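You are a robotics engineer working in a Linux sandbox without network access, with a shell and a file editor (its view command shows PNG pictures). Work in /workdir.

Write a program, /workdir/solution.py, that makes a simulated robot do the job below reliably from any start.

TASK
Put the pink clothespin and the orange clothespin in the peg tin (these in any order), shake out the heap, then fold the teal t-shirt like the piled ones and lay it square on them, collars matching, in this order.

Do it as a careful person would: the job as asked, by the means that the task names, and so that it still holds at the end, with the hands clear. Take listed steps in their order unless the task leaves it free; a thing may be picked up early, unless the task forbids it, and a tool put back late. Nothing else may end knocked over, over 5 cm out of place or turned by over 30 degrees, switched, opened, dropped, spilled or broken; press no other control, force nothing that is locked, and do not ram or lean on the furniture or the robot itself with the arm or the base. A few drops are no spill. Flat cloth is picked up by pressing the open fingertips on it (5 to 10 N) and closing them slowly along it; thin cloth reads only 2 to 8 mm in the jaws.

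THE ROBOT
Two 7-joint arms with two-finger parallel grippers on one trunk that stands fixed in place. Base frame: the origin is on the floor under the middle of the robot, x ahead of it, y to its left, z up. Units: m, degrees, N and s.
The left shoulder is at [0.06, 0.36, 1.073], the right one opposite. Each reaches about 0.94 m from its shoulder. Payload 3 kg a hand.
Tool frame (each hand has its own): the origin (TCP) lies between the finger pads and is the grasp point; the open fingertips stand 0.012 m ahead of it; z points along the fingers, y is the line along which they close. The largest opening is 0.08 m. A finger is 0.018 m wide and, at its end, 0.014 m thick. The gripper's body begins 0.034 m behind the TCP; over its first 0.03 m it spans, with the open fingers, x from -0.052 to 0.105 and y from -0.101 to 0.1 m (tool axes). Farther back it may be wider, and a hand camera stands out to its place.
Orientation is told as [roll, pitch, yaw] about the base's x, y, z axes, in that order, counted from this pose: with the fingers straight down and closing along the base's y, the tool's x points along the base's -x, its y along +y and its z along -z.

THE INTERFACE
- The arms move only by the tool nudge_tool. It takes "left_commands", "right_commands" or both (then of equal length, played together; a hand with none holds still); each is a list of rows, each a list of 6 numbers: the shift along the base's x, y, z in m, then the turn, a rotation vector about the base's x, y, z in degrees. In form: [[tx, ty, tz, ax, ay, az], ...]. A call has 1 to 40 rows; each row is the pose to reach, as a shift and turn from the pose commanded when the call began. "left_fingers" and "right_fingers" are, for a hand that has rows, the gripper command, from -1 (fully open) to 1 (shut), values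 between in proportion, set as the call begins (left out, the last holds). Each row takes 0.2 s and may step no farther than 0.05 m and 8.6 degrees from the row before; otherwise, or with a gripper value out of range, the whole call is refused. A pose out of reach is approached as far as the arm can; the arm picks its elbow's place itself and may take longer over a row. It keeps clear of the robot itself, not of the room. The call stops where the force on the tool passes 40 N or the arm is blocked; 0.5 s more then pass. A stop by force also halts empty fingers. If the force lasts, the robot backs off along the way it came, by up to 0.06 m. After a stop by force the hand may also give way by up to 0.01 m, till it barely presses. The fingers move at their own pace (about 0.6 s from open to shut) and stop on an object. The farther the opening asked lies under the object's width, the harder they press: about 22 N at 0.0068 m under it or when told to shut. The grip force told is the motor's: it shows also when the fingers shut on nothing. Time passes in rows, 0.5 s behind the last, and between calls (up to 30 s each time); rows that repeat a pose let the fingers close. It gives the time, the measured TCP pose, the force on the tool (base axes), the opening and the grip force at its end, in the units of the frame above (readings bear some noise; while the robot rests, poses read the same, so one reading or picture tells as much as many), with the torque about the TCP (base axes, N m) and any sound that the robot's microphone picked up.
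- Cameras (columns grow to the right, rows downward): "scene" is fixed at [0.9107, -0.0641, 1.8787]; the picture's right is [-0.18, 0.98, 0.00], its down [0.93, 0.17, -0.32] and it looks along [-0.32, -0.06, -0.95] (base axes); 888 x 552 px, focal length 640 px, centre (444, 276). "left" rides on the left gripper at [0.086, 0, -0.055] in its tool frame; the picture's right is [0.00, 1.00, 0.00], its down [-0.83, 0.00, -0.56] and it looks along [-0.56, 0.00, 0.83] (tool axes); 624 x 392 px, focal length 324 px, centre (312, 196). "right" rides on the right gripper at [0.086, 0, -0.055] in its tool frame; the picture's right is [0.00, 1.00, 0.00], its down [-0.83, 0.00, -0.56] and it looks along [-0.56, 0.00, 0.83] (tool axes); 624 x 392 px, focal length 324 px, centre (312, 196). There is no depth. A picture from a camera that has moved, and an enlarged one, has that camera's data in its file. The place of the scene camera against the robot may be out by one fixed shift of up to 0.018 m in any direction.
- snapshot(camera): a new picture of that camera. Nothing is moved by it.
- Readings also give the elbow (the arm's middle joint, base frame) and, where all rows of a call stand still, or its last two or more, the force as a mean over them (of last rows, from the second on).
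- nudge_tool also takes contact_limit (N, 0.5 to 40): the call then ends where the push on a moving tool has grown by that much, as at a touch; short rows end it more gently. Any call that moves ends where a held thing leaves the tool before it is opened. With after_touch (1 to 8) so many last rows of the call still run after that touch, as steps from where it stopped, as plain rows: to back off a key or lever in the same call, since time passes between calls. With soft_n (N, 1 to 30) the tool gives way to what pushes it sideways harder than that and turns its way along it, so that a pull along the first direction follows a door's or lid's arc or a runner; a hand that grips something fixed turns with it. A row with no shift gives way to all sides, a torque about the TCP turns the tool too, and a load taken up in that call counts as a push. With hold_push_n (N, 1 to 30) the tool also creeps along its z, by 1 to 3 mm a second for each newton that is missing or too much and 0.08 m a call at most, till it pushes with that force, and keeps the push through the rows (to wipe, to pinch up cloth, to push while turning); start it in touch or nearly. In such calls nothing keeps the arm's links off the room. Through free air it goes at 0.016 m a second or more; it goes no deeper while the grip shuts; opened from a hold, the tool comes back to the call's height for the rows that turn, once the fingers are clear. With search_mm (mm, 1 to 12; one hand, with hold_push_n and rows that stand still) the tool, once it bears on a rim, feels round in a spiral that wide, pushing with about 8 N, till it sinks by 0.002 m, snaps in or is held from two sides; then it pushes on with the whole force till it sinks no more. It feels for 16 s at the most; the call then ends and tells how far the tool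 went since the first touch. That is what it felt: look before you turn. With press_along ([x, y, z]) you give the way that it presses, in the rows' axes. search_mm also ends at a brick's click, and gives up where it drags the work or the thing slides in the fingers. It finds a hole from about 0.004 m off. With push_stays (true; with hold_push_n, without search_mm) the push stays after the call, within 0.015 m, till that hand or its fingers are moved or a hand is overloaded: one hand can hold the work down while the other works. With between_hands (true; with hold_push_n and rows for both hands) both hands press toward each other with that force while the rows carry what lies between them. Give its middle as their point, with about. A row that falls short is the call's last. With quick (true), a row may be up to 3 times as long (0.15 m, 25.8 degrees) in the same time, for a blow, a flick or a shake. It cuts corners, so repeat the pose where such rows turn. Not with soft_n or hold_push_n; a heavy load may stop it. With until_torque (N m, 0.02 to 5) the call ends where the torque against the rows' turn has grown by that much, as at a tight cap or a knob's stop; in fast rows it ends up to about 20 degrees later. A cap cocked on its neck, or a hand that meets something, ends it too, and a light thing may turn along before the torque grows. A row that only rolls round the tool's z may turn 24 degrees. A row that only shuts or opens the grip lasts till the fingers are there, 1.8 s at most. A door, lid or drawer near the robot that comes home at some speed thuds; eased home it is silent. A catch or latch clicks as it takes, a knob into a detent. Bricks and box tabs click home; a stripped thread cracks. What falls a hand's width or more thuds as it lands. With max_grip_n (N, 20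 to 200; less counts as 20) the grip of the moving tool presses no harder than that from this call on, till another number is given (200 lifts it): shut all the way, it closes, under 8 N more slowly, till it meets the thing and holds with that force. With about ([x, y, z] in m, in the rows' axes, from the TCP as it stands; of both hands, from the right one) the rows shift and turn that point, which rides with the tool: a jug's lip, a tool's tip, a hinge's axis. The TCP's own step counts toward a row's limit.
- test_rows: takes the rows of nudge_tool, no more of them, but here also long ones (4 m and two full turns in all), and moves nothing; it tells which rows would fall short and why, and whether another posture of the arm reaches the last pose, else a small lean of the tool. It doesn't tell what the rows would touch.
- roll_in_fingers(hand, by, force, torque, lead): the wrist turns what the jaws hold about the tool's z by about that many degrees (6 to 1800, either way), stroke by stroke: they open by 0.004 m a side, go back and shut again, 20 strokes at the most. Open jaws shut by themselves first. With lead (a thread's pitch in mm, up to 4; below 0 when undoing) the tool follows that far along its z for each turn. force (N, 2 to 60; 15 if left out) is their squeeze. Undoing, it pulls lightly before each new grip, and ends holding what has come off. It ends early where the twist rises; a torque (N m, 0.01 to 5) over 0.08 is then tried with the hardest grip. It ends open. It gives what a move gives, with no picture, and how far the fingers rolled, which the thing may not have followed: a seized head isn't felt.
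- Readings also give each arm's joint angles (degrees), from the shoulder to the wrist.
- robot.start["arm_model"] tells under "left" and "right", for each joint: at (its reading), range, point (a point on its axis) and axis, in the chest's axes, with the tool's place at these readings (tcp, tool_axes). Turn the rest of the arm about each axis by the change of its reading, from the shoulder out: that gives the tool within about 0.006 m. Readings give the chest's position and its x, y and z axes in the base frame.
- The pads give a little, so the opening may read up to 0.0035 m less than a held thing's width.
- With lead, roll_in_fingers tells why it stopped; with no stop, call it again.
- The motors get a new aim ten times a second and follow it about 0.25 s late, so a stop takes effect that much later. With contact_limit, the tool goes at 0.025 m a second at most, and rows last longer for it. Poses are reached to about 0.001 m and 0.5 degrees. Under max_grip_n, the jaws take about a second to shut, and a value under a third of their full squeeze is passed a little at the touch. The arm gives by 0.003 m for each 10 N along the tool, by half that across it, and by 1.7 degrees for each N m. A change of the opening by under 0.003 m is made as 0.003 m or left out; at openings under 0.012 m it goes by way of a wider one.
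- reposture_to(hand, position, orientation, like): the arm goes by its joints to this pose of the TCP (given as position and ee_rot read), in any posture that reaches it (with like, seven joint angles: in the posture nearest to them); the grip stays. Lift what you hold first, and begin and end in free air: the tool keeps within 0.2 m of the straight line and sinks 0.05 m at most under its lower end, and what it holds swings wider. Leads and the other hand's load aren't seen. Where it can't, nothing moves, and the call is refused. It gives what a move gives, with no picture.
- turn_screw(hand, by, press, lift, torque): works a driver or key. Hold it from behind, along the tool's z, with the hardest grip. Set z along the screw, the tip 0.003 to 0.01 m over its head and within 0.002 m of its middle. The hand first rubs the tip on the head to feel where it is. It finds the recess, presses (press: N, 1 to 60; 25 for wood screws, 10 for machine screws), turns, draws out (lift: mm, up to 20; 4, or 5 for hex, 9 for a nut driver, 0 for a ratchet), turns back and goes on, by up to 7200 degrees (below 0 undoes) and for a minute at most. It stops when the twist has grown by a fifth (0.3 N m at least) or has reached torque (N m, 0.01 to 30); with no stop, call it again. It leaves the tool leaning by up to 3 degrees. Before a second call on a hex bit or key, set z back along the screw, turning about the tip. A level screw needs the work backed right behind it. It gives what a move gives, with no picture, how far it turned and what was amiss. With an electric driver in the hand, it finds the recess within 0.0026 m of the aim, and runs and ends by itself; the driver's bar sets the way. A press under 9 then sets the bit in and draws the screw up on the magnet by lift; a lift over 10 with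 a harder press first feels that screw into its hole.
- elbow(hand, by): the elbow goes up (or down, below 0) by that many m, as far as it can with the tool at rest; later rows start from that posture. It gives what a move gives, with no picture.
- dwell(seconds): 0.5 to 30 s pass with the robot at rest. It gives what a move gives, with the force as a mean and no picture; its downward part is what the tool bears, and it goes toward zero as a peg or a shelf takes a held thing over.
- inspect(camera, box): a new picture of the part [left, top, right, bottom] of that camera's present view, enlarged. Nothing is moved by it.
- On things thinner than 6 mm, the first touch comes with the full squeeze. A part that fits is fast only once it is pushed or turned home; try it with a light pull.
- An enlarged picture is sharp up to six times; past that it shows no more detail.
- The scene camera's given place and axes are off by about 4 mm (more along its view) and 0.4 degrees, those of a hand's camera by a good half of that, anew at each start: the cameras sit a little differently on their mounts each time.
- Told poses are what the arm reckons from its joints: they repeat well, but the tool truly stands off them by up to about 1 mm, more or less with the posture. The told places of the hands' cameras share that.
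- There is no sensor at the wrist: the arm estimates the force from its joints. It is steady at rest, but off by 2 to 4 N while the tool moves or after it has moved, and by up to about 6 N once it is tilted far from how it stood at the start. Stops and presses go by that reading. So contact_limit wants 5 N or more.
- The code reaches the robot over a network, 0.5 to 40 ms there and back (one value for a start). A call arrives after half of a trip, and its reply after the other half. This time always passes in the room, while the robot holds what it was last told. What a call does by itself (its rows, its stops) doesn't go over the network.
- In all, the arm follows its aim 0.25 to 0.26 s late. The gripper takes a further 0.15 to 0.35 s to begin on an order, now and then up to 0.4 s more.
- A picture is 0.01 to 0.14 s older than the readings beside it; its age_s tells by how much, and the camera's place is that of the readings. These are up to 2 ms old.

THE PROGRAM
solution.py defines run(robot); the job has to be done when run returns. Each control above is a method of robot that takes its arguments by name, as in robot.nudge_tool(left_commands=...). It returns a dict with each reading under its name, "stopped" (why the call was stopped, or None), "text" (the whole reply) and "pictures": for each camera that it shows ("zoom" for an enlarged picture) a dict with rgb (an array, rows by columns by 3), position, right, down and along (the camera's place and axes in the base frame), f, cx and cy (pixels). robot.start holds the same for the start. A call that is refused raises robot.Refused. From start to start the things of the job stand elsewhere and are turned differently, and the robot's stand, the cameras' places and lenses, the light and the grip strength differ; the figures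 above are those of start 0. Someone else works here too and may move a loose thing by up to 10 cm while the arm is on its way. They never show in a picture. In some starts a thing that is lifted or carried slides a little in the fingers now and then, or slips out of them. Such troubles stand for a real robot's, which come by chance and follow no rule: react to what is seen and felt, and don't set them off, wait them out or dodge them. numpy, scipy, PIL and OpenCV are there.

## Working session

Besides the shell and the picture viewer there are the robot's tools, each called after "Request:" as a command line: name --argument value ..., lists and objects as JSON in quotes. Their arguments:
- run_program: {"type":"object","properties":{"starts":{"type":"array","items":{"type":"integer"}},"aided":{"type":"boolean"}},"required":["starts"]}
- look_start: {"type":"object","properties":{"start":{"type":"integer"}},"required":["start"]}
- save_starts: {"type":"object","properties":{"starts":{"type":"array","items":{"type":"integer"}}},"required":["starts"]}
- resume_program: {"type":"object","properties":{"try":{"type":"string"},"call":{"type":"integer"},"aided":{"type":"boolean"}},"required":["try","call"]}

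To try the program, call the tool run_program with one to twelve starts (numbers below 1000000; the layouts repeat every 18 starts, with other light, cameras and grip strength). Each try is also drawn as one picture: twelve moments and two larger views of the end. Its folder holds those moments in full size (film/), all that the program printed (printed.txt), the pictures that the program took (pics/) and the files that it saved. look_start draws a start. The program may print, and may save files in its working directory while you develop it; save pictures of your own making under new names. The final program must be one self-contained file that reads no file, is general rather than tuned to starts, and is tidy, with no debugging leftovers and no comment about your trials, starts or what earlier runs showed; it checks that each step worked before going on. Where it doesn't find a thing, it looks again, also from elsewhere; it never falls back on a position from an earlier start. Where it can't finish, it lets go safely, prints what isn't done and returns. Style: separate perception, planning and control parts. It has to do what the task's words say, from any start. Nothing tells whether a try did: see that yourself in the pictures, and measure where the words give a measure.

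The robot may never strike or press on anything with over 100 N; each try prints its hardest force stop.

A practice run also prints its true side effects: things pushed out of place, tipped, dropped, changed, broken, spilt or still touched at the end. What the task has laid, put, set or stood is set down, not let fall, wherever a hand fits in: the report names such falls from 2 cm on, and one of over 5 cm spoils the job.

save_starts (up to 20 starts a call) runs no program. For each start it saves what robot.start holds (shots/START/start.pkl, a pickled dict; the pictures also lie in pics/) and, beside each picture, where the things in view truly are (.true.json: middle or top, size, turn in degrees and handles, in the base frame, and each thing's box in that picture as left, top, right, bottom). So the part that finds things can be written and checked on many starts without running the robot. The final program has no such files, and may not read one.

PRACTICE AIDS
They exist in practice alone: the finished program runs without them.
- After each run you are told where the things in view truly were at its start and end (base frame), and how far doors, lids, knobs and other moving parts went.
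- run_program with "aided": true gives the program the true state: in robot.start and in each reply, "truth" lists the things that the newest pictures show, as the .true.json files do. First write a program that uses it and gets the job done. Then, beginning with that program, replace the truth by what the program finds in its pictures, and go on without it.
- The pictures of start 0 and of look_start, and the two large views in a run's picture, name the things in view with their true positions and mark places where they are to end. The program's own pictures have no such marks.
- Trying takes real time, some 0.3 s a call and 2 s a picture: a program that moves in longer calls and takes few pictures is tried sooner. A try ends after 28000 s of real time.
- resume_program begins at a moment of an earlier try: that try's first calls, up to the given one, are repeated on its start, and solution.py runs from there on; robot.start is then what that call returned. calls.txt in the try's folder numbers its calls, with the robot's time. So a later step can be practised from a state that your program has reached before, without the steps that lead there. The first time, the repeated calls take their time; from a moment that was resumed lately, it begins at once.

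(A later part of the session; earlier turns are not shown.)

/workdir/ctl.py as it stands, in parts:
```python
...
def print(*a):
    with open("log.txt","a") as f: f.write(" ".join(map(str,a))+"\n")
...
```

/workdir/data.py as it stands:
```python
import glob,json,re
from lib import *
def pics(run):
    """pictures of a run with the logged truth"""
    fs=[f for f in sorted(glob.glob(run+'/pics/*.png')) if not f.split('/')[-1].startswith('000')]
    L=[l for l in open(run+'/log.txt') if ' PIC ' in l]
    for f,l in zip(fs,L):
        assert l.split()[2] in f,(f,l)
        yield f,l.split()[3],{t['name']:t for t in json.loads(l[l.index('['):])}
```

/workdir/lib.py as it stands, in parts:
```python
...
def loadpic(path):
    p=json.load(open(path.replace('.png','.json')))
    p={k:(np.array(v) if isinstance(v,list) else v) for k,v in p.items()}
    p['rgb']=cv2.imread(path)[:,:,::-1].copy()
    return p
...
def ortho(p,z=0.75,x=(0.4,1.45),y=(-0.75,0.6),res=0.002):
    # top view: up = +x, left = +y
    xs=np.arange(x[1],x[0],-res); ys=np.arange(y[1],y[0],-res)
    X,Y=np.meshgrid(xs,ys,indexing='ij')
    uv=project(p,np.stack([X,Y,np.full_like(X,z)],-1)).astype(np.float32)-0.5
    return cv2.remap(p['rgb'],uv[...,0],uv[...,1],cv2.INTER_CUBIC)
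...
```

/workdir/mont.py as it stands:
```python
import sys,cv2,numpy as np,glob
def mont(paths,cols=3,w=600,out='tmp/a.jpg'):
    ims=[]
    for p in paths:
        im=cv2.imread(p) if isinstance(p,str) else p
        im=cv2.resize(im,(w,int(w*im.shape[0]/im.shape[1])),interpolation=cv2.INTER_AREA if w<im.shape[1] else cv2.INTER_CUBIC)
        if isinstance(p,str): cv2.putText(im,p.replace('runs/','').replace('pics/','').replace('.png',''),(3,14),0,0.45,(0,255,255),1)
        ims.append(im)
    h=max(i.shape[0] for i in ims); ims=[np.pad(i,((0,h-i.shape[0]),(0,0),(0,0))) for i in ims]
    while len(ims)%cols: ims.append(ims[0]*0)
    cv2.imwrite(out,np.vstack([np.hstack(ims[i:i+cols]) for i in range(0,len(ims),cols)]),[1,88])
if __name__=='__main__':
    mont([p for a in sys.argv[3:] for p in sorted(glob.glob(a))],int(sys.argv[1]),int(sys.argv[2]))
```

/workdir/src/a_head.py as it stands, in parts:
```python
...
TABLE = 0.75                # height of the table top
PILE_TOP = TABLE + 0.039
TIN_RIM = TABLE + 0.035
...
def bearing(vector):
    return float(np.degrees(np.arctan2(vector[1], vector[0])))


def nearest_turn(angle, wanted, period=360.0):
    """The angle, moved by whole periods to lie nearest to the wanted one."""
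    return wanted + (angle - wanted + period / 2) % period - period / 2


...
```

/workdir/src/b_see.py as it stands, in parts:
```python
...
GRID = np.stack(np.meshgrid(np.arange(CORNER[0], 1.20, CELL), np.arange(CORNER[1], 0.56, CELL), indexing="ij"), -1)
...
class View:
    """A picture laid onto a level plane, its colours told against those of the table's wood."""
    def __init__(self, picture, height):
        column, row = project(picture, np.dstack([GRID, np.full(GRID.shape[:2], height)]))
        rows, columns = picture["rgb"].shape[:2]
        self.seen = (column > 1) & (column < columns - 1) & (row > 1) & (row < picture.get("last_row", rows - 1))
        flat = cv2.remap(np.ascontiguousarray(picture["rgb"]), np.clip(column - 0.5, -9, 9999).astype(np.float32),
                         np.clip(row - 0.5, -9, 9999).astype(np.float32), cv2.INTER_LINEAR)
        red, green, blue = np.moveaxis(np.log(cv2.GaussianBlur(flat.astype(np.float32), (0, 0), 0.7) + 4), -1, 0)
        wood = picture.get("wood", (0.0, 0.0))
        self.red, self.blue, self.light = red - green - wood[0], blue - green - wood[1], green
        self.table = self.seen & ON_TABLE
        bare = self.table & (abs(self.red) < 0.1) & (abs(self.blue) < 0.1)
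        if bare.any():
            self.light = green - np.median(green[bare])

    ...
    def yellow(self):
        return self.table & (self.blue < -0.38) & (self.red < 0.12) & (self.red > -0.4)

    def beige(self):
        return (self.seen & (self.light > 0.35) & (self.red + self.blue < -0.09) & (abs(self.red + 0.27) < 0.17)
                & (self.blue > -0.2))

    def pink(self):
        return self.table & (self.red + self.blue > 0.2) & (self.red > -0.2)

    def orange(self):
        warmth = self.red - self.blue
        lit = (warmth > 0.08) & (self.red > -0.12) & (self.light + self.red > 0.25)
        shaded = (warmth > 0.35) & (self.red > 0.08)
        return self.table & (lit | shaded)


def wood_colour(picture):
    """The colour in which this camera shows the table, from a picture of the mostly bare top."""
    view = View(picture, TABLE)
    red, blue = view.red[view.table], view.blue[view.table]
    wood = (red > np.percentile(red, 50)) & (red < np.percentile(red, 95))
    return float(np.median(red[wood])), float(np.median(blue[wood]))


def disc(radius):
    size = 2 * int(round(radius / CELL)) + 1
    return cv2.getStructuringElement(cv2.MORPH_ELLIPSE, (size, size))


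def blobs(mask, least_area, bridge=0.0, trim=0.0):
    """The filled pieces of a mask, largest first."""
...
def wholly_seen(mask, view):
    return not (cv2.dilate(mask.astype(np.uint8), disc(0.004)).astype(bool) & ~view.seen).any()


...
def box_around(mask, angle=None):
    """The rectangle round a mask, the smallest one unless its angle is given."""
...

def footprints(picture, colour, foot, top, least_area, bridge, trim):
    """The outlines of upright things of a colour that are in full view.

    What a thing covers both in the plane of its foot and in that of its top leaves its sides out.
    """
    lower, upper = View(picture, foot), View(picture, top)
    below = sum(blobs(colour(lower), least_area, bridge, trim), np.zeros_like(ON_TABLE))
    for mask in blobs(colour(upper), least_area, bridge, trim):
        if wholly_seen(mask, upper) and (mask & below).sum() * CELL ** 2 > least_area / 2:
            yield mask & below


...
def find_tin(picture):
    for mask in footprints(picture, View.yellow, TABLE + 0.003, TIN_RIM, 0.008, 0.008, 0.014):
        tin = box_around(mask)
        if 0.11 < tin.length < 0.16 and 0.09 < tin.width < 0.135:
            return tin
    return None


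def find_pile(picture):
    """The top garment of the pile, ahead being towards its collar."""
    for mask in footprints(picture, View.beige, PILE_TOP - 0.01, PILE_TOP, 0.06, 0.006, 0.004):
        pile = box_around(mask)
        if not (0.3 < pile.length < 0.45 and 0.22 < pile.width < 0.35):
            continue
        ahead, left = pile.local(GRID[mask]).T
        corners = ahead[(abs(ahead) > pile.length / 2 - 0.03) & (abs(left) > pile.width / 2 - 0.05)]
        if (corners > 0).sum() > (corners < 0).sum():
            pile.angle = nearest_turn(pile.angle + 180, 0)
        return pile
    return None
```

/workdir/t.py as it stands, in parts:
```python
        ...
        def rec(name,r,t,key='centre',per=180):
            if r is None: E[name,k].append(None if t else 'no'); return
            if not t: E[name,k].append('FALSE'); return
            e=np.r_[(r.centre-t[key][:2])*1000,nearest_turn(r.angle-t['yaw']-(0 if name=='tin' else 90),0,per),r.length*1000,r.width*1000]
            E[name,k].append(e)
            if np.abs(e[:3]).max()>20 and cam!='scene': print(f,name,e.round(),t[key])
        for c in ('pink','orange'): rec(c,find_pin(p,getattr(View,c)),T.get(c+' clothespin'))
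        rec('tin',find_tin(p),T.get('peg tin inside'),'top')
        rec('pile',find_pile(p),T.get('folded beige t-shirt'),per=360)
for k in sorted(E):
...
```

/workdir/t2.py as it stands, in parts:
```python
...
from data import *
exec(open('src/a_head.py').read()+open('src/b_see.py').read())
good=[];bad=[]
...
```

```bash
cd /workdir && python3 - <<'E'
s=open('src/b_see.py').read()
a=s.index('    def orange(self):'); b=s.index('def wood_colour')
s=s[:a]+'''    def orange(self):
        glow = np.exp(self.light) * (np.exp(self.red + 0.3) - np.exp(self.blue - 0.25))
        return self.table & (self.red - self.blue > 0.1) & (self.red > -0.08) & (glow > 0.8)

    def tin(self):
        return self.yellow() | self.pink() | self.orange()


'''+s[b:]
s=s.replace("footprints(picture, View.yellow,","footprints(picture, View.tin,")
open('src/b_see.py','w').write(s)
E
python3 t2.py; python3 t.py | grep -E "^\('(oran|tin)"
```

```text
tin runs/017_start0/pics/081_left.png
miss runs/017_start13/pics/006_right.png [0.763, -0.59, 0.758]
miss runs/017_start13/pics/045_right.png [0.763, -0.59, 0.758]
size runs/017_start13/pics/063_left.png Box(centre=array([0.58261772, 0.16027515]), angle=16.68820341078063, length=np.float64(0.04101364678400732), width=np.float64(0.0194779602967705))
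tin runs/017_start17/pics/082_left.png
size runs/017_start3/pics/063_left.png Box(centre=array([0.58185378, 0.16308597]), angle=1.014712565025917, length=np.float64(0.0329507199962612), width=np.float64(0.01930673318530348))
size runs/017_start4/pics/009_right.png Box(centre=array([ 0.72227123, -0.59203595]), angle=-13.931234491238115, length=np.float64(0.0331548809173957), width=np.float64(0.017428612040940906))
size runs/017_start9/pics/062_left.png Box(centre=array([0.59280376, 0.15898145]), angle=-0.04873650284446285, length=np.float64(0.05461479507130364), width=np.float64(0.01900783613388276))
[[0.33 0.03 0.21 0.   0.  ]
 [0.52 0.08 0.29 0.   0.  ]
 [0.61 0.15 0.44 0.   0.01]
 [0.78 0.26 0.74 0.   0.08]]
[[ 0.54  0.13  0.36  0.    0.  ]
 [ 0.48  0.3   0.67  0.    0.02]
 [ 0.22  0.38  0.82  0.    0.02]
 [ 0.22  0.32  0.68  0.    0.02]
 [-0.04  0.39  0.83  0.    0.02]
 [ 0.42  0.32  0.65  0.    0.02]
 [ 0.31  0.34  0.75  0.    0.02]]
('orange', 0) 10 miss 2 [ 4.8 -2.2 -1.1 74.1 18.4] [8.  8.5 1.2 2.4 1.4]
('orange', 2) 12 miss 0 [ 3.1 -0.4 -0.1 77.5 20.5] [2.8 1.9 1.2 2.6 2.1]
('orange', 3) 11 miss 1 [ 2.7 -0.5  0.7 75.3 19.7] [2.4 1.2 0.5 3.5 0.9]
('orange', 7) 10 miss 2 [ 3.2 -0.3  0.4 74.2 19.3] [2.8 1.2 0.5 2.9 1. ]
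('orange', 12) 11 miss 1 [ 1.5 -0.5  0.1 74.3 19. ] [1.9 1.2 0.7 4.2 1.2]
('orange', 15) 9 miss 3 [ 1.5 -0.9  0.1 76.1 19.7] [2.3 2.1 0.5 0.8 0.8]
('orange', 16) 6 miss 6 [-0.6 -0.6  0.3 67.8 19.4] [2.6 1.6 0.5 4.  1.2]
('tin', 0) 11 miss 1 [  1.7   0.3  -0.4 136.7 118.1] [6.4 9.1 1.  1.2 1.8]
('tin', 1) 12 miss 0 [ -2.2  -0.2  -0.3 133.7 111.8] [2.5 2.4 0.6 3.3 2.1]
('tin', 4) 12 miss 0 [ -2.7  -1.   -0.4 129.9 109.7] [2.6 1.9 1.  1.9 2.2]
('tin', 8) 12 miss 0 [ -3.1  -0.5  -0.4 131.6 110.6] [2.8 1.8 0.9 3.2 3. ]
('tin', 10) 8 miss 4 [ -0.5  -0.7  -0.3 131.6 111. ] [2.3 1.7 0.6 2.  2.2]
('tin', 11) 12 miss 0 [ -3.2  -0.7   0.2 128.2 109.7] [2.7 1.5 0.8 3.1 2.6]
('tin', 15) 12 miss 0 [ -3.   -0.7  -0.4 131.  110.1] [2.5 1.8 0.8 3.4 2.8]
('tin', 17) 12 miss 0 [ -1.2  -0.3  -0.5 131.7 111.2] [2.  1.7 0.3 1.7 1.5]
('tin', 18) 12 miss 0 [ -3.2  -0.9  -0.1 128.2 109.9] [2.9 1.6 0.7 3.4 3.1]
('tin', 20) 10 miss 2 [  0.4   2.4   8.6 139.5 115.5] [ 4.   5.6 26.1  9.7  6.6]
('tin', 22) 9 miss 2 [ -0.9   0.5  -0.2 138.1 112.7] [2.5 4.4 0.7 6.1 2. ]
```

```bash
cd /workdir && python3 - <<'E'
from data import *
from mont import mont
exec(open('src/a_head.py').read()+open('src/b_see.py').read())
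ims=[]
for run,k in (('13',3),('13',12),('0',12),('3',2),('9',15),('2',3)):
    D=list(pics('runs/017_start'+run)); f=D[k][0]; cam=f.split('_')[-1][:-4]
    p0=loadpic(D[1 if cam=='left' else 2][0]); p0['last_row']=280; p=loadpic(f); p['last_row']=280; p['wood']=wood_colour(p0); v=View(p,0.76)
    glow = np.exp(v.light) * (np.exp(v.red + 0.3) - np.exp(v.blue - 0.25))
    sl=(slice(80,270),slice(70,160) if k!=15 else slice(450,540))
    rgb=ortho(p,0.76,(0.36,1.2),(-0.8,0.56))[::-1,::-1]
    g=lambda a: np.repeat(np.clip(a*255,0,255).astype(np.uint8)[...,None],3,2)
    ims.append(np.hstack([rgb[sl][...,::-1],g(glow/2)[sl],g(v.red-v.blue+0.2)[sl],g(v.red+0.5)[sl]]))
mont(ims,3,650)
E
```

```text
(no output)
```

View /workdir/tmp/a.jpg

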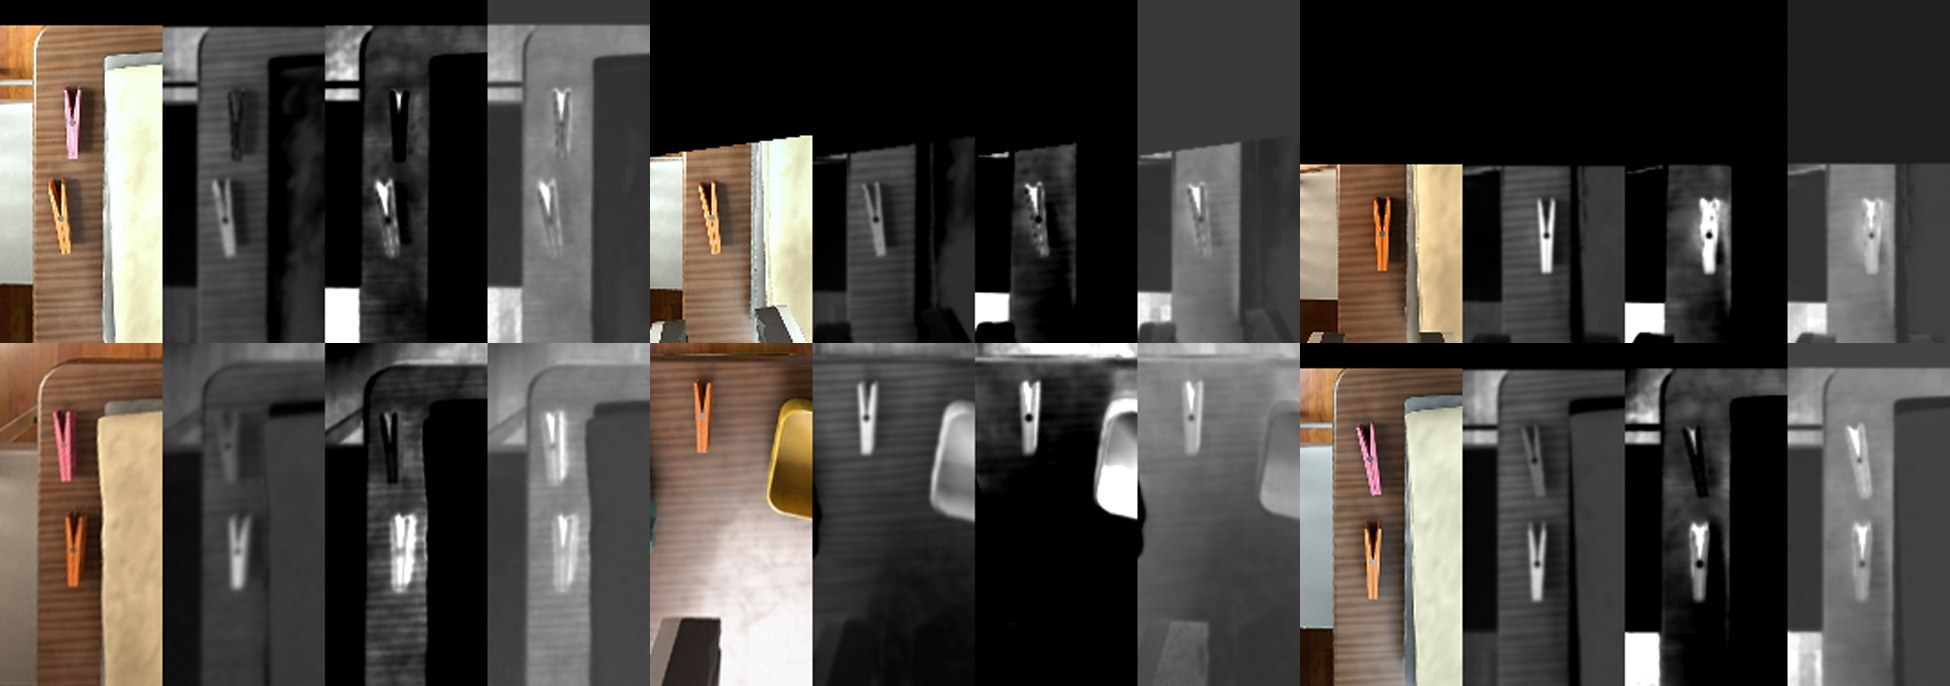

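```bash
cd /workdir && python3 - <<'E'
s=open('src/b_see.py').read()
a=s.index('    def pink(self):'); b=s.index('def wood_colour')
s=s[:a]+'''    def glow(self, colour):
        """How strongly narrow things of a pin's colour stand out from what is round them."""
        red, green, blue = np.exp([self.light + self.red + 0.3, self.light, self.light + self.blue - 0.25])
        pink = red + blue - 2 * green
        strength = pink if colour == "pink" else red - blue - 2 * np.maximum(pink - 0.4, 0)
        strength = np.where(self.seen, np.maximum(strength, 0), 0).astype(np.float32)
        return strength - cv2.dilate(cv2.morphologyEx(strength, cv2.MORPH_OPEN, disc(0.016)), disc(0.004))


'''+s[b:]
a=s.index('def footprints'); b=s.index('def find_pile')
s=s[:a]+'''def grown(mask, margin):
    return cv2.dilate(mask.astype(np.uint8), disc(margin)).astype(bool)


def hull(mask):
    filled = np.zeros(mask.shape, np.uint8)
    cv2.fillConvexPoly(filled, cv2.convexHull(cv2.findNonZero(mask.astype(np.uint8))), 1)
    return filled.astype(bool)


def find_pin(picture, colour):
    """The pin of this colour that lies on the table, outside the tin."""
    view = View(picture, TABLE + 0.01)
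    open_table = view.table.copy()
    for mask in blobs(view.yellow(), 0.003, trim=0.01):
        open_table &= ~grown(hull(mask), 0.008)
    glow = view.glow(colour)
    best, best_contrast = None, 0.15
    for level in (0.12, 0.2, 0.35):
        for mask in blobs(open_table & (glow > level), 0.0005, bridge=0.004, trim=0.002):
            axis = np.linalg.eigh(np.cov(GRID[mask].T))[1][:, 1]
            pin = box_around(mask, nearest_turn(bearing(axis), 0, 180))
            if not (0.064 < pin.length < 0.095 and 0.013 < pin.width < 0.03 and wholly_seen(mask, view)):
                continue
            ring = grown(mask, 0.01) & ~grown(mask, 0.004)
            contrast = np.percentile(glow[mask], 70) - np.percentile(glow[ring], 95) - 0.1 * level
            if contrast > best_contrast and np.median(view.red[mask]) > -0.15:
                best, best_contrast = pin, contrast
    return best


def find_tin(picture):
    """The tin's outline: what it covers both in the plane of its rim and in that of its foot."""
    rim, foot = View(picture, TIN_RIM), View(picture, TABLE + 0.003)
    for above, below in zip(*(blobs(view.yellow(), 0.006, 0.006, 0.006) for view in (rim, foot))):
        if wholly_seen(above, rim) and (above & below).any():
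            tin = box_around(hull(above) & hull(below))
            if 0.11 < tin.length < 0.16 and 0.09 < tin.width < 0.135:
                return tin
    return None


'''+s[b:]
s=s.replace('''    for mask in footprints(picture, View.beige, PILE_TOP - 0.01, PILE_TOP, 0.06, 0.006, 0.004):
        pile = box_around(mask)
        if not (0.3 < pile.length < 0.45 and 0.22 < pile.width < 0.35):''','''    view = View(picture, PILE_TOP - 0.004)
    for mask in blobs(view.beige(), 0.06, 0.006, 0.004):
        pile = box_around(mask)
        if not (0.3 < pile.length < 0.45 and 0.22 < pile.width < 0.35 and wholly_seen(mask, view)):''')
s=s.replace("not (cv2.dilate(mask.astype(np.uint8), disc(0.004)).astype(bool) & ~view.seen).any()","view.seen[grown(mask, 0.004)].all()")
open('src/b_see.py','w').write(s)
s=open('t.py').read()
s=s.replace("find_pin(p,getattr(View,c))","find_pin(p,c)")
open('t.py','w').write(s)
E
time python3 t.py
```

```text
runs/017_start0/pics/009_right.png orange [-102.  -40.   -2.   80.   21.] [0.78, -0.57, 0.758]
runs/017_start1/pics/009_right.png orange [-121.  -17.   -5.   74.   24.] [0.757, -0.592, 0.758]
runs/017_start14/pics/009_right.png orange [-97. -13.   0.  75.  20.] [0.76, -0.597, 0.758]
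runs/017_start17/pics/061_left.png pink [-80. 737.   8.  77.  21.] [0.68, -0.579, 0.758]
runs/017_start17/pics/063_left.png pink [-75. 737.   7.  71.  17.] [0.68, -0.579, 0.758]
runs/017_start2/pics/061_left.png pink [ -56. -182.    9.   76.   17.] [0.662, 0.342, 0.762]
runs/017_start2/pics/063_left.png pink [ -56. -181.    9.   80.   19.] [0.662, 0.342, 0.762]
runs/017_start3/pics/023_right.png pink [ 154. -736.   -0.   80.   17.] [0.6, 0.16, 0.758]
runs/017_start3/pics/044_right.png pink [ 103. -914.  -23.   78.   17.] [0.65, 0.338, 0.762]
runs/017_start4/pics/062_left.png pink [ -89. -176.   16.   80.   21.] [0.689, 0.334, 0.762]
runs/017_start4/pics/064_left.png pink [ -88. -175.   17.   78.   19.] [0.689, 0.334, 0.762]
runs/017_start5/pics/061_left.png pink [ -74. -159.   -6.   75.   19.] [0.677, 0.318, 0.762]
runs/017_start5/pics/063_left.png pink [ -73. -157.   -6.   80.   19.] [0.677, 0.318, 0.762]
runs/017_start5/pics/078_left.png orange [-15.  82.   5.  71.  15.] [0.682, 0.276, 0.762]
runs/017_start7/pics/101_right.png orange [-42. 508. -39.  86.  23.] [0.849, -1.118, 0.008]
runs/017_start8/pics/062_left.png pink [ -84. -177.   29.   80.   21.] [0.686, 0.337, 0.762]
runs/017_start9/pics/062_left.png pink [ -45. -165.   10.   79.   19.] [0.648, 0.324, 0.762]
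('orange', 0) 12 miss 0 [ 4.3 -2.4 -0.7 78.1 23.8] [7.3 8.6 1.3 1.5 2.4]
('orange', 2) 12 miss 0 [ 2.7 -0.4 -0.5 81.3 23.7] [2.4 2.  0.7 2.2 2.1]
('orange', 3) 11 miss 1 [ 2.2 -0.7  0.2 83.6 21.3] [2.8 1.3 1.4 3.9 2.4]
('orange', 7) 12 miss 0 [ 2.4 -0.2 -0.1 82.8 20.2] [2.6 1.4 0.5 2.5 1.1]
('orange', 12) 9 miss 3 [ 2.6 -0.6 -0.1 78.8 19.8] [1.8 1.2 0.5 3.  1.5]
('orange', 15) 9 miss 3 [ 1.9 -1.  -0.8 80.1 21.5] [2.1 2.  0.2 0.9 1.1]
('orange', 16) 9 miss 3 [ 3.3 -0.3 -0.5 78.2 18.9] [1.7 1.7 0.6 2.8 1.1]
('pile', 19) 12 miss 0 [-11.1  -2.3   1.  342.3 276.7] [2.7 0.9 0.3 2.2 1.8]
('pile', 23) 10 miss 1 [-11.2  -1.1   0.4 341.8 276. ] [2.6 1.1 0.6 1.4 1.3]
('pink', 0) 12 miss 0 [ 3.6 -2.3  0.5 78.8 23.7] [7.  9.1 0.6 1.4 2.1]
('pink', 2) 12 miss 0 [ 1.8 -0.2 -0.5 80.2 24.5] [2.1 1.7 0.6 1.5 1.2]
('pink', 3) 12 miss 0 [ 2.  -0.5  0.1 80.6 20.3] [2.2 1.  0.4 0.7 0.6]
('pink', 5) 12 miss 0 [ 2.2 -0.4  0.2 81.7 19.8] [2.2 0.9 0.4 1.7 0.6]
('pink', 8) 11 miss 1 [ 1.7 -0.8 -0.4 80.5 22. ] [2.  1.8 0.5 0.9 0.9]
('pink', 9) 11 miss 1 [ 2.4 -0.1 -0.2 79.9 19.7] [1.8 1.5 0.7 1.7 1.1]
('pink', 15) 7 miss 5 [-53.7   6.8   8.5  79.1  21.2] [ 37.2 308.   10.6   2.7   2.9]
('tin', 0) 12 miss 0 [  2.2   0.9  -0.7 138.6 120. ] [6.4 9.  1.1 1.2 1.8]
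('tin', 1) 12 miss 0 [ -3.3  -0.6  -0.8 134.5 112.4] [2.4 2.4 0.9 2.5 1.5]
('tin', 4) 12 miss 0 [ -3.2  -0.4  -0.4 130.6 111.7] [2.9 1.6 1.3 1.5 2.5]
('tin', 8) 12 miss 0 [ -3.6  -0.9  -0.7 132.2 112.3] [2.9 1.9 1.  2.5 3.3]
('tin', 10) 12 miss 0 [ -1.7  -0.2  -0.4 131.9 111.7] [2.  2.  1.  1.8 1.2]
('tin', 11) 10 miss 2 [ -3.7  -0.8  -0.5 130.2 112.2] [3.  2.1 1.1 1.8 3.4]
('tin', 15) 12 miss 0 [ -3.7  -1.1  -0.8 131.7 111.7] [2.3 1.9 0.9 2.7 3. ]
('tin', 17) 12 miss 0 [ -1.9  -0.2  -0.4 132.1 112. ] [2.  1.8 1.1 1.8 1.2]
('tin', 18) 8 miss 4 [ -3.2  -0.9  -0.2 130.7 112.5] [3.  1.6 1.3 2.  2.7]
('tin', 20) 11 miss 1 [ -1.6  -0.8  -0.7 135.7 114. ] [2.6 2.9 0.9 4.6 2.1]
('tin', 22) 11 miss 0 [ -1.6  -0.7  -0.7 135.4 113.5] [2.5 2.7 1.2 4.5 1.8]
real	0m52.332s
user	0m48.933s
sys	0m6.472s
```

```bash
cd /workdir && python3 - <<'E'
s=open('src/b_see.py').read()
s=s.replace('''        pink = red + blue - 2 * green
        strength = pink if colour == "pink" else red - blue - 2 * np.maximum(pink - 0.4, 0)
''','''        strength = red + blue - 2 * green if colour == "pink" else red - blue
''')
s=s.replace('''            if contrast > best_contrast and np.median(view.red[mask]) > -0.15:''','''            lit = mask & (view.light > np.median(view.light[mask]))
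            shown = "pink" if np.median(view.blue[lit]) > 0.12 else "orange"
            if contrast > best_contrast and shown == colour and np.median(view.red[lit]) > -0.15:''')
open('src/b_see.py','w').write(s)
s=open('t.py').read()
s=s.replace("if r is None: E","if r is None and t and (name,k) in (('orange',3),('orange',12),('orange',15),('orange',16),('tin',11),('tin',18)): print('miss',name,f,t[key])\n            if r is None: E").replace("rec('pile'","0 and rec('pile'")
open('t.py','w').write(s)
E
python3 t.py | grep -v "^('tin"
```

```text
miss orange runs/017_start0/pics/061_left.png [0.78, -0.57, 0.758]
miss orange runs/017_start0/pics/064_left.png [0.78, -0.57, 0.758]
miss tin runs/017_start13/pics/078_left.png [0.657, 0.295, 0.754]
miss orange runs/017_start14/pics/044_right.png [0.76, -0.597, 0.758]
miss orange runs/017_start14/pics/061_left.png [0.703, -0.592, 0.758]
miss orange runs/017_start14/pics/064_left.png [0.703, -0.592, 0.758]
miss orange runs/017_start17/pics/045_right.png [0.771, -0.591, 0.758]
miss tin runs/017_start3/pics/042_left.png [0.659, 0.318, 0.754]
miss tin runs/017_start3/pics/078_left.png [0.659, 0.318, 0.754]
miss tin runs/017_start4/pics/044_left.png [0.682, 0.314, 0.754]
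miss tin runs/017_start4/pics/079_left.png [0.682, 0.314, 0.754]
miss orange runs/017_start5/pics/045_right.png [0.772, -0.595, 0.758]
runs/017_start5/pics/078_left.png orange [-15.  82.   5.  71.  15.] [0.682, 0.276, 0.762]
miss tin runs/017_start5/pics/078_left.png [0.679, 0.298, 0.754]
miss orange runs/017_start7/pics/061_left.png [0.824, -0.567, 0.758]
miss orange runs/017_start7/pics/064_left.png [0.824, -0.567, 0.758]
runs/017_start7/pics/101_right.png orange [-42. 508. -39.  86.  23.] [0.849, -1.118, 0.008]
('orange', 0) 12 miss 0 [ 4.3 -2.4 -0.7 78.1 23.8] [7.3 8.6 1.3 1.5 2.4]
('orange', 2) 12 miss 0 [ 2.7 -0.4 -0.4 81.5 23.8] [2.5 2.  0.6 2.2 2.1]
('orange', 3) 12 miss 0 [ 2.8 -0.5  0.  82.7 20.8] [2.7 1.1 0.6 2.  0.9]
('orange', 7) 12 miss 0 [ 2.4 -0.2 -0.1 82.8 20.2] [2.6 1.4 0.5 2.5 1.1]
('orange', 12) 9 miss 3 [ 2.6 -0.6 -0.1 78.8 19.8] [1.8 1.2 0.5 3.  1.5]
('orange', 15) 9 miss 3 [ 1.9 -1.  -0.8 80.1 21.5] [2.1 2.  0.2 0.9 1.1]
('orange', 16) 9 miss 3 [ 3.3 -0.3 -0.5 78.2 18.9] [1.7 1.7 0.6 2.8 1.1]
('pink', 0) 12 miss 0 [ 3.6 -2.3  0.5 78.8 23.7] [7.  9.1 0.6 1.4 2.1]
('pink', 2) 12 miss 0 [ 1.8 -0.2 -0.5 80.2 24.5] [2.1 1.7 0.6 1.5 1.2]
('pink', 3) 12 miss 0 [ 2.  -0.5  0.1 80.6 20.3] [2.2 1.  0.4 0.7 0.6]
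('pink', 5) 12 miss 0 [ 2.2 -0.4  0.2 81.7 19.8] [2.2 0.9 0.4 1.7 0.6]
('pink', 8) 11 miss 1 [ 1.7 -0.8 -0.4 80.5 22. ] [2.  1.8 0.5 0.9 0.9]
('pink', 9) 11 miss 1 [ 2.4 -0.1 -0.2 79.9 19.7] [1.8 1.5 0.7 1.7 1.1]
```

```bash
cd /workdir; ls; ls src runs; cat src/a_head.py src/b_see.py
```

```text
chain.py
clear.py
common.py
crop.py
ctl.py
data.py
exp.py
exp_fold.py
exp_swing.py
exp_t.py
kin.py
lg.py
lib.py
mock.py
mont.py
opt.py
pics
runs
see.py
shots
solution.py
src
start0
t.py
t2.py
tmp
tv.py
runs:
002_start3
003_start7
004_start11
004_start7
005_start1
005_start11
005_start17
005_start3
005_start5
005_start7
006_start0
006_start1
006_start11
006_start17
006_start2
006_start3
006_start4
006_start7
007_start7
008_start7
009_start7
010_start7
011_start7
012_start7
013_start7
014_start7
015_start7
016_start7
017_start0
017_start1
017_start13
017_start14
017_start17
017_start2
017_start3
017_start4
017_start5
017_start7
017_start8
017_start9

src:
a_head.py
b_see.py
d_control.py
dbg.py
x1.py
"""Put two clothespins in the peg tin, shake out a t-shirt, fold it and lay it on the pile.

Lengths are in metres, angles in degrees, and places in the robot's base frame.
"""
from dataclasses import dataclass

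import cv2
import numpy as np
from scipy import ndimage, optimize
from scipy.spatial.transform import Rotation

LEFT, RIGHT = "left", "right"
HANDS = (LEFT, RIGHT)
SHOULDER = {LEFT: np.array([0.06, 0.36]), RIGHT: np.array([0.06, -0.36])}
TABLE = 0.75                # height of the table top
PILE_TOP = TABLE + 0.039
TIN_RIM = TABLE + 0.035
FINGERTIP = 0.012           # the fingertips stand this far ahead of the tool's origin


class Trouble(Exception):
    """A step did not turn out as it should."""


# ---------------------------------------------------------------------------------------------
# Geometry
# ---------------------------------------------------------------------------------------------

FINGERS_DOWN = np.diag([-1.0, 1.0, -1.0])


def heading(angle):
    """Unit vector in the table's plane."""
    return np.array([np.cos(np.radians(angle)), np.sin(np.radians(angle))])


def bearing(vector):
    return float(np.degrees(np.arctan2(vector[1], vector[0])))


def nearest_turn(angle, wanted, period=360.0):
    """The angle, moved by whole periods to lie nearest to the wanted one."""
    return wanted + (angle - wanted + period / 2) % period - period / 2


def at(xy, z):
    return np.array([xy[0], xy[1], z], float)


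def tool(yaw=0.0, lean=0.0, towards=None):
    """Fingers down and turned by yaw, their tips then swung by lean towards a bearing."""
    x, y = heading(yaw if towards is None else towards)
    swing = Rotation.from_rotvec(lean * np.array([y, -x, 0.0]), degrees=True)
    return (swing * Rotation.from_euler("z", yaw, degrees=True)).as_matrix() @ FINGERS_DOWN


@dataclass
class Place:
    """A point of the table's plane with a direction: ahead along it, and left across it."""
    centre: np.ndarray
    angle: float

    def point(self, ahead, left=0.0):
        return (self.centre + np.multiply.outer(ahead, heading(self.angle))
                + np.multiply.outer(left, heading(self.angle + 90)))

    def local(self, points):
        offset = np.asarray(points) - self.centre
        return np.stack([offset @ heading(self.angle), offset @ heading(self.angle + 90)], -1)


# ---------------------------------------------------------------------------------------------
# Perception
# ---------------------------------------------------------------------------------------------

CELL = 0.002
CORNER = np.array([0.36, -0.80])
GRID = np.stack(np.meshgrid(np.arange(CORNER[0], 1.20, CELL), np.arange(CORNER[1], 0.56, CELL), indexing="ij"), -1)
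TABLE_FROM, TABLE_TO = np.array([0.54, -0.62]), np.array([1.35, 0.43])
ON_TABLE = np.all((GRID > TABLE_FROM) & (GRID < TABLE_TO), -1)


def project(picture, points):
    offset = np.asarray(points) - np.array(picture["position"])
    depth = np.maximum(offset @ np.array(picture["along"]), 1e-6)
    return (picture["cx"] + picture["f"] * (offset @ np.array(picture["right"])) / depth,
            picture["cy"] + picture["f"] * (offset @ np.array(picture["down"])) / depth)


class View:
    """A picture laid onto a level plane, its colours told against those of the table's wood."""

    def __init__(self, picture, height):
        column, row = project(picture, np.dstack([GRID, np.full(GRID.shape[:2], height)]))
        rows, columns = picture["rgb"].shape[:2]
        self.seen = (column > 1) & (column < columns - 1) & (row > 1) & (row < picture.get("last_row", rows - 1))
        flat = cv2.remap(np.ascontiguousarray(picture["rgb"]), np.clip(column - 0.5, -9, 9999).astype(np.float32),
                         np.clip(row - 0.5, -9, 9999).astype(np.float32), cv2.INTER_LINEAR)
        red, green, blue = np.moveaxis(np.log(cv2.GaussianBlur(flat.astype(np.float32), (0, 0), 0.7) + 4), -1, 0)
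        wood = picture.get("wood", (0.0, 0.0))
        self.red, self.blue, self.light = red - green - wood[0], blue - green - wood[1], green
        self.table = self.seen & ON_TABLE
        bare = self.table & (abs(self.red) < 0.1) & (abs(self.blue) < 0.1)
        if bare.any():
            self.light = green - np.median(green[bare])

    def cloth(self):
        return self.seen & (self.red < -0.55)

    def yellow(self):
        return self.table & (self.blue < -0.38) & (self.red < 0.12) & (self.red > -0.4)

    def beige(self):
        return (self.seen & (self.light > 0.35) & (self.red + self.blue < -0.09) & (abs(self.red + 0.27) < 0.17)
                & (self.blue > -0.2))

    def glow(self, colour):
        """How strongly narrow things of a pin's colour stand out from what is round them."""
        red, green, blue = np.exp([self.light + self.red + 0.3, self.light, self.light + self.blue - 0.25])
        strength = red + blue - 2 * green if colour == "pink" else red - blue
        strength = np.where(self.seen, np.maximum(strength, 0), 0).astype(np.float32)
        return strength - cv2.dilate(cv2.morphologyEx(strength, cv2.MORPH_OPEN, disc(0.016)), disc(0.004))


def wood_colour(picture):
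    """The colour in which this camera shows the table, from a picture of the mostly bare top."""
    view = View(picture, TABLE)
    red, blue = view.red[view.table], view.blue[view.table]
    wood = (red > np.percentile(red, 50)) & (red < np.percentile(red, 95))
    return float(np.median(red[wood])), float(np.median(blue[wood]))


def disc(radius):
    size = 2 * int(round(radius / CELL)) + 1
    return cv2.getStructuringElement(cv2.MORPH_ELLIPSE, (size, size))


def blobs(mask, least_area, bridge=0.0, trim=0.0):
    """The filled pieces of a mask, largest first."""
    mask = cv2.morphologyEx(mask.astype(np.uint8), cv2.MORPH_CLOSE, disc(bridge))
    mask = cv2.morphologyEx(ndimage.binary_fill_holes(mask).astype(np.uint8), cv2.MORPH_OPEN, disc(trim))
    _, labels, stats, _ = cv2.connectedComponentsWithStats(mask)
    areas = stats[1:, cv2.CC_STAT_AREA] * CELL ** 2
    return [labels == index + 1 for index in np.argsort(-areas) if areas[index] >= least_area]


def wholly_seen(mask, view):
    return view.seen[grown(mask, 0.004)].all()


def sample(image, points):
    """The values of a gridded image at points of the plane."""
    return ndimage.map_coordinates(image, np.moveaxis((points - CORNER) / CELL, -1, 0), order=1, mode="nearest")


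def signed_distance(mask):
    """The distance from the mask's outline, positive inside."""
    inside = mask.astype(np.uint8)
    depth = cv2.distanceTransform(inside, cv2.DIST_L2, 5) - cv2.distanceTransform(1 - inside, cv2.DIST_L2, 5)
    return (depth - 0.5 * np.sign(depth)) * CELL


@dataclass
class Box(Place):
    """A rectangle about a place, its length running ahead."""
    length: float
    width: float


def box_around(mask, angle=None):
    """The rectangle round a mask, the smallest one unless its angle is given."""
    points = GRID[mask]
    if angle is None:
        _, (first, second), angle = cv2.minAreaRect((1000 * points).astype(np.float32))
        angle = nearest_turn(angle if first >= second else angle + 90, 0, 180)
    frame = Place(points.mean(0), angle)
    low, high = np.percentile(frame.local(points), [0.1, 99.9], axis=0)
    return Box(frame.point(*(low + high) / 2), angle, *(high - low + CELL / 2))


def grown(mask, margin):
    return cv2.dilate(mask.astype(np.uint8), disc(margin)).astype(bool)


def hull(mask):
    filled = np.zeros(mask.shape, np.uint8)
    cv2.fillConvexPoly(filled, cv2.convexHull(cv2.findNonZero(mask.astype(np.uint8))), 1)
    return filled.astype(bool)


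def find_pin(picture, colour):
    """The pin of this colour that lies on the table, outside the tin."""
    view = View(picture, TABLE + 0.01)
    open_table = view.table.copy()
    for mask in blobs(view.yellow(), 0.003, trim=0.01):
        open_table &= ~grown(hull(mask), 0.008)
    glow = view.glow(colour)
    best, best_contrast = None, 0.15
    for level in (0.12, 0.2, 0.35):
        for mask in blobs(open_table & (glow > level), 0.0005, bridge=0.004, trim=0.002):
            axis = np.linalg.eigh(np.cov(GRID[mask].T))[1][:, 1]
            pin = box_around(mask, nearest_turn(bearing(axis), 0, 180))
            if not (0.064 < pin.length < 0.095 and 0.013 < pin.width < 0.03 and wholly_seen(mask, view)):
                continue
            ring = grown(mask, 0.01) & ~grown(mask, 0.004)
            contrast = np.percentile(glow[mask], 70) - np.percentile(glow[ring], 95) - 0.1 * level
            lit = mask & (view.light > np.median(view.light[mask]))
            shown = "pink" if np.median(view.blue[lit]) > 0.12 else "orange"
            if contrast > best_contrast and shown == colour and np.median(view.red[lit]) > -0.15:
                best, best_contrast = pin, contrast
    return best


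def find_tin(picture):
    """The tin's outline: what it covers both in the plane of its rim and in that of its foot."""
    rim, foot = View(picture, TIN_RIM), View(picture, TABLE + 0.003)
    for above, below in zip(*(blobs(view.yellow(), 0.006, 0.006, 0.006) for view in (rim, foot))):
        if wholly_seen(above, rim) and (above & below).any():
            tin = box_around(hull(above) & hull(below))
            if 0.11 < tin.length < 0.16 and 0.09 < tin.width < 0.135:
                return tin
    return None


def find_pile(picture):
    """The top garment of the pile, ahead being towards its collar."""
    view = View(picture, PILE_TOP - 0.004)
    for mask in blobs(view.beige(), 0.06, 0.006, 0.004):
        pile = box_around(mask)
        if not (0.3 < pile.length < 0.45 and 0.22 < pile.width < 0.35 and wholly_seen(mask, view)):
            continue
        ahead, left = pile.local(GRID[mask]).T
        corners = ahead[(abs(ahead) > pile.length / 2 - 0.03) & (abs(left) > pile.width / 2 - 0.05)]
        if (corners > 0).sum() > (corners < 0).sum():
            pile.angle = nearest_turn(pile.angle + 180, 0)
        return pile
    return None
```

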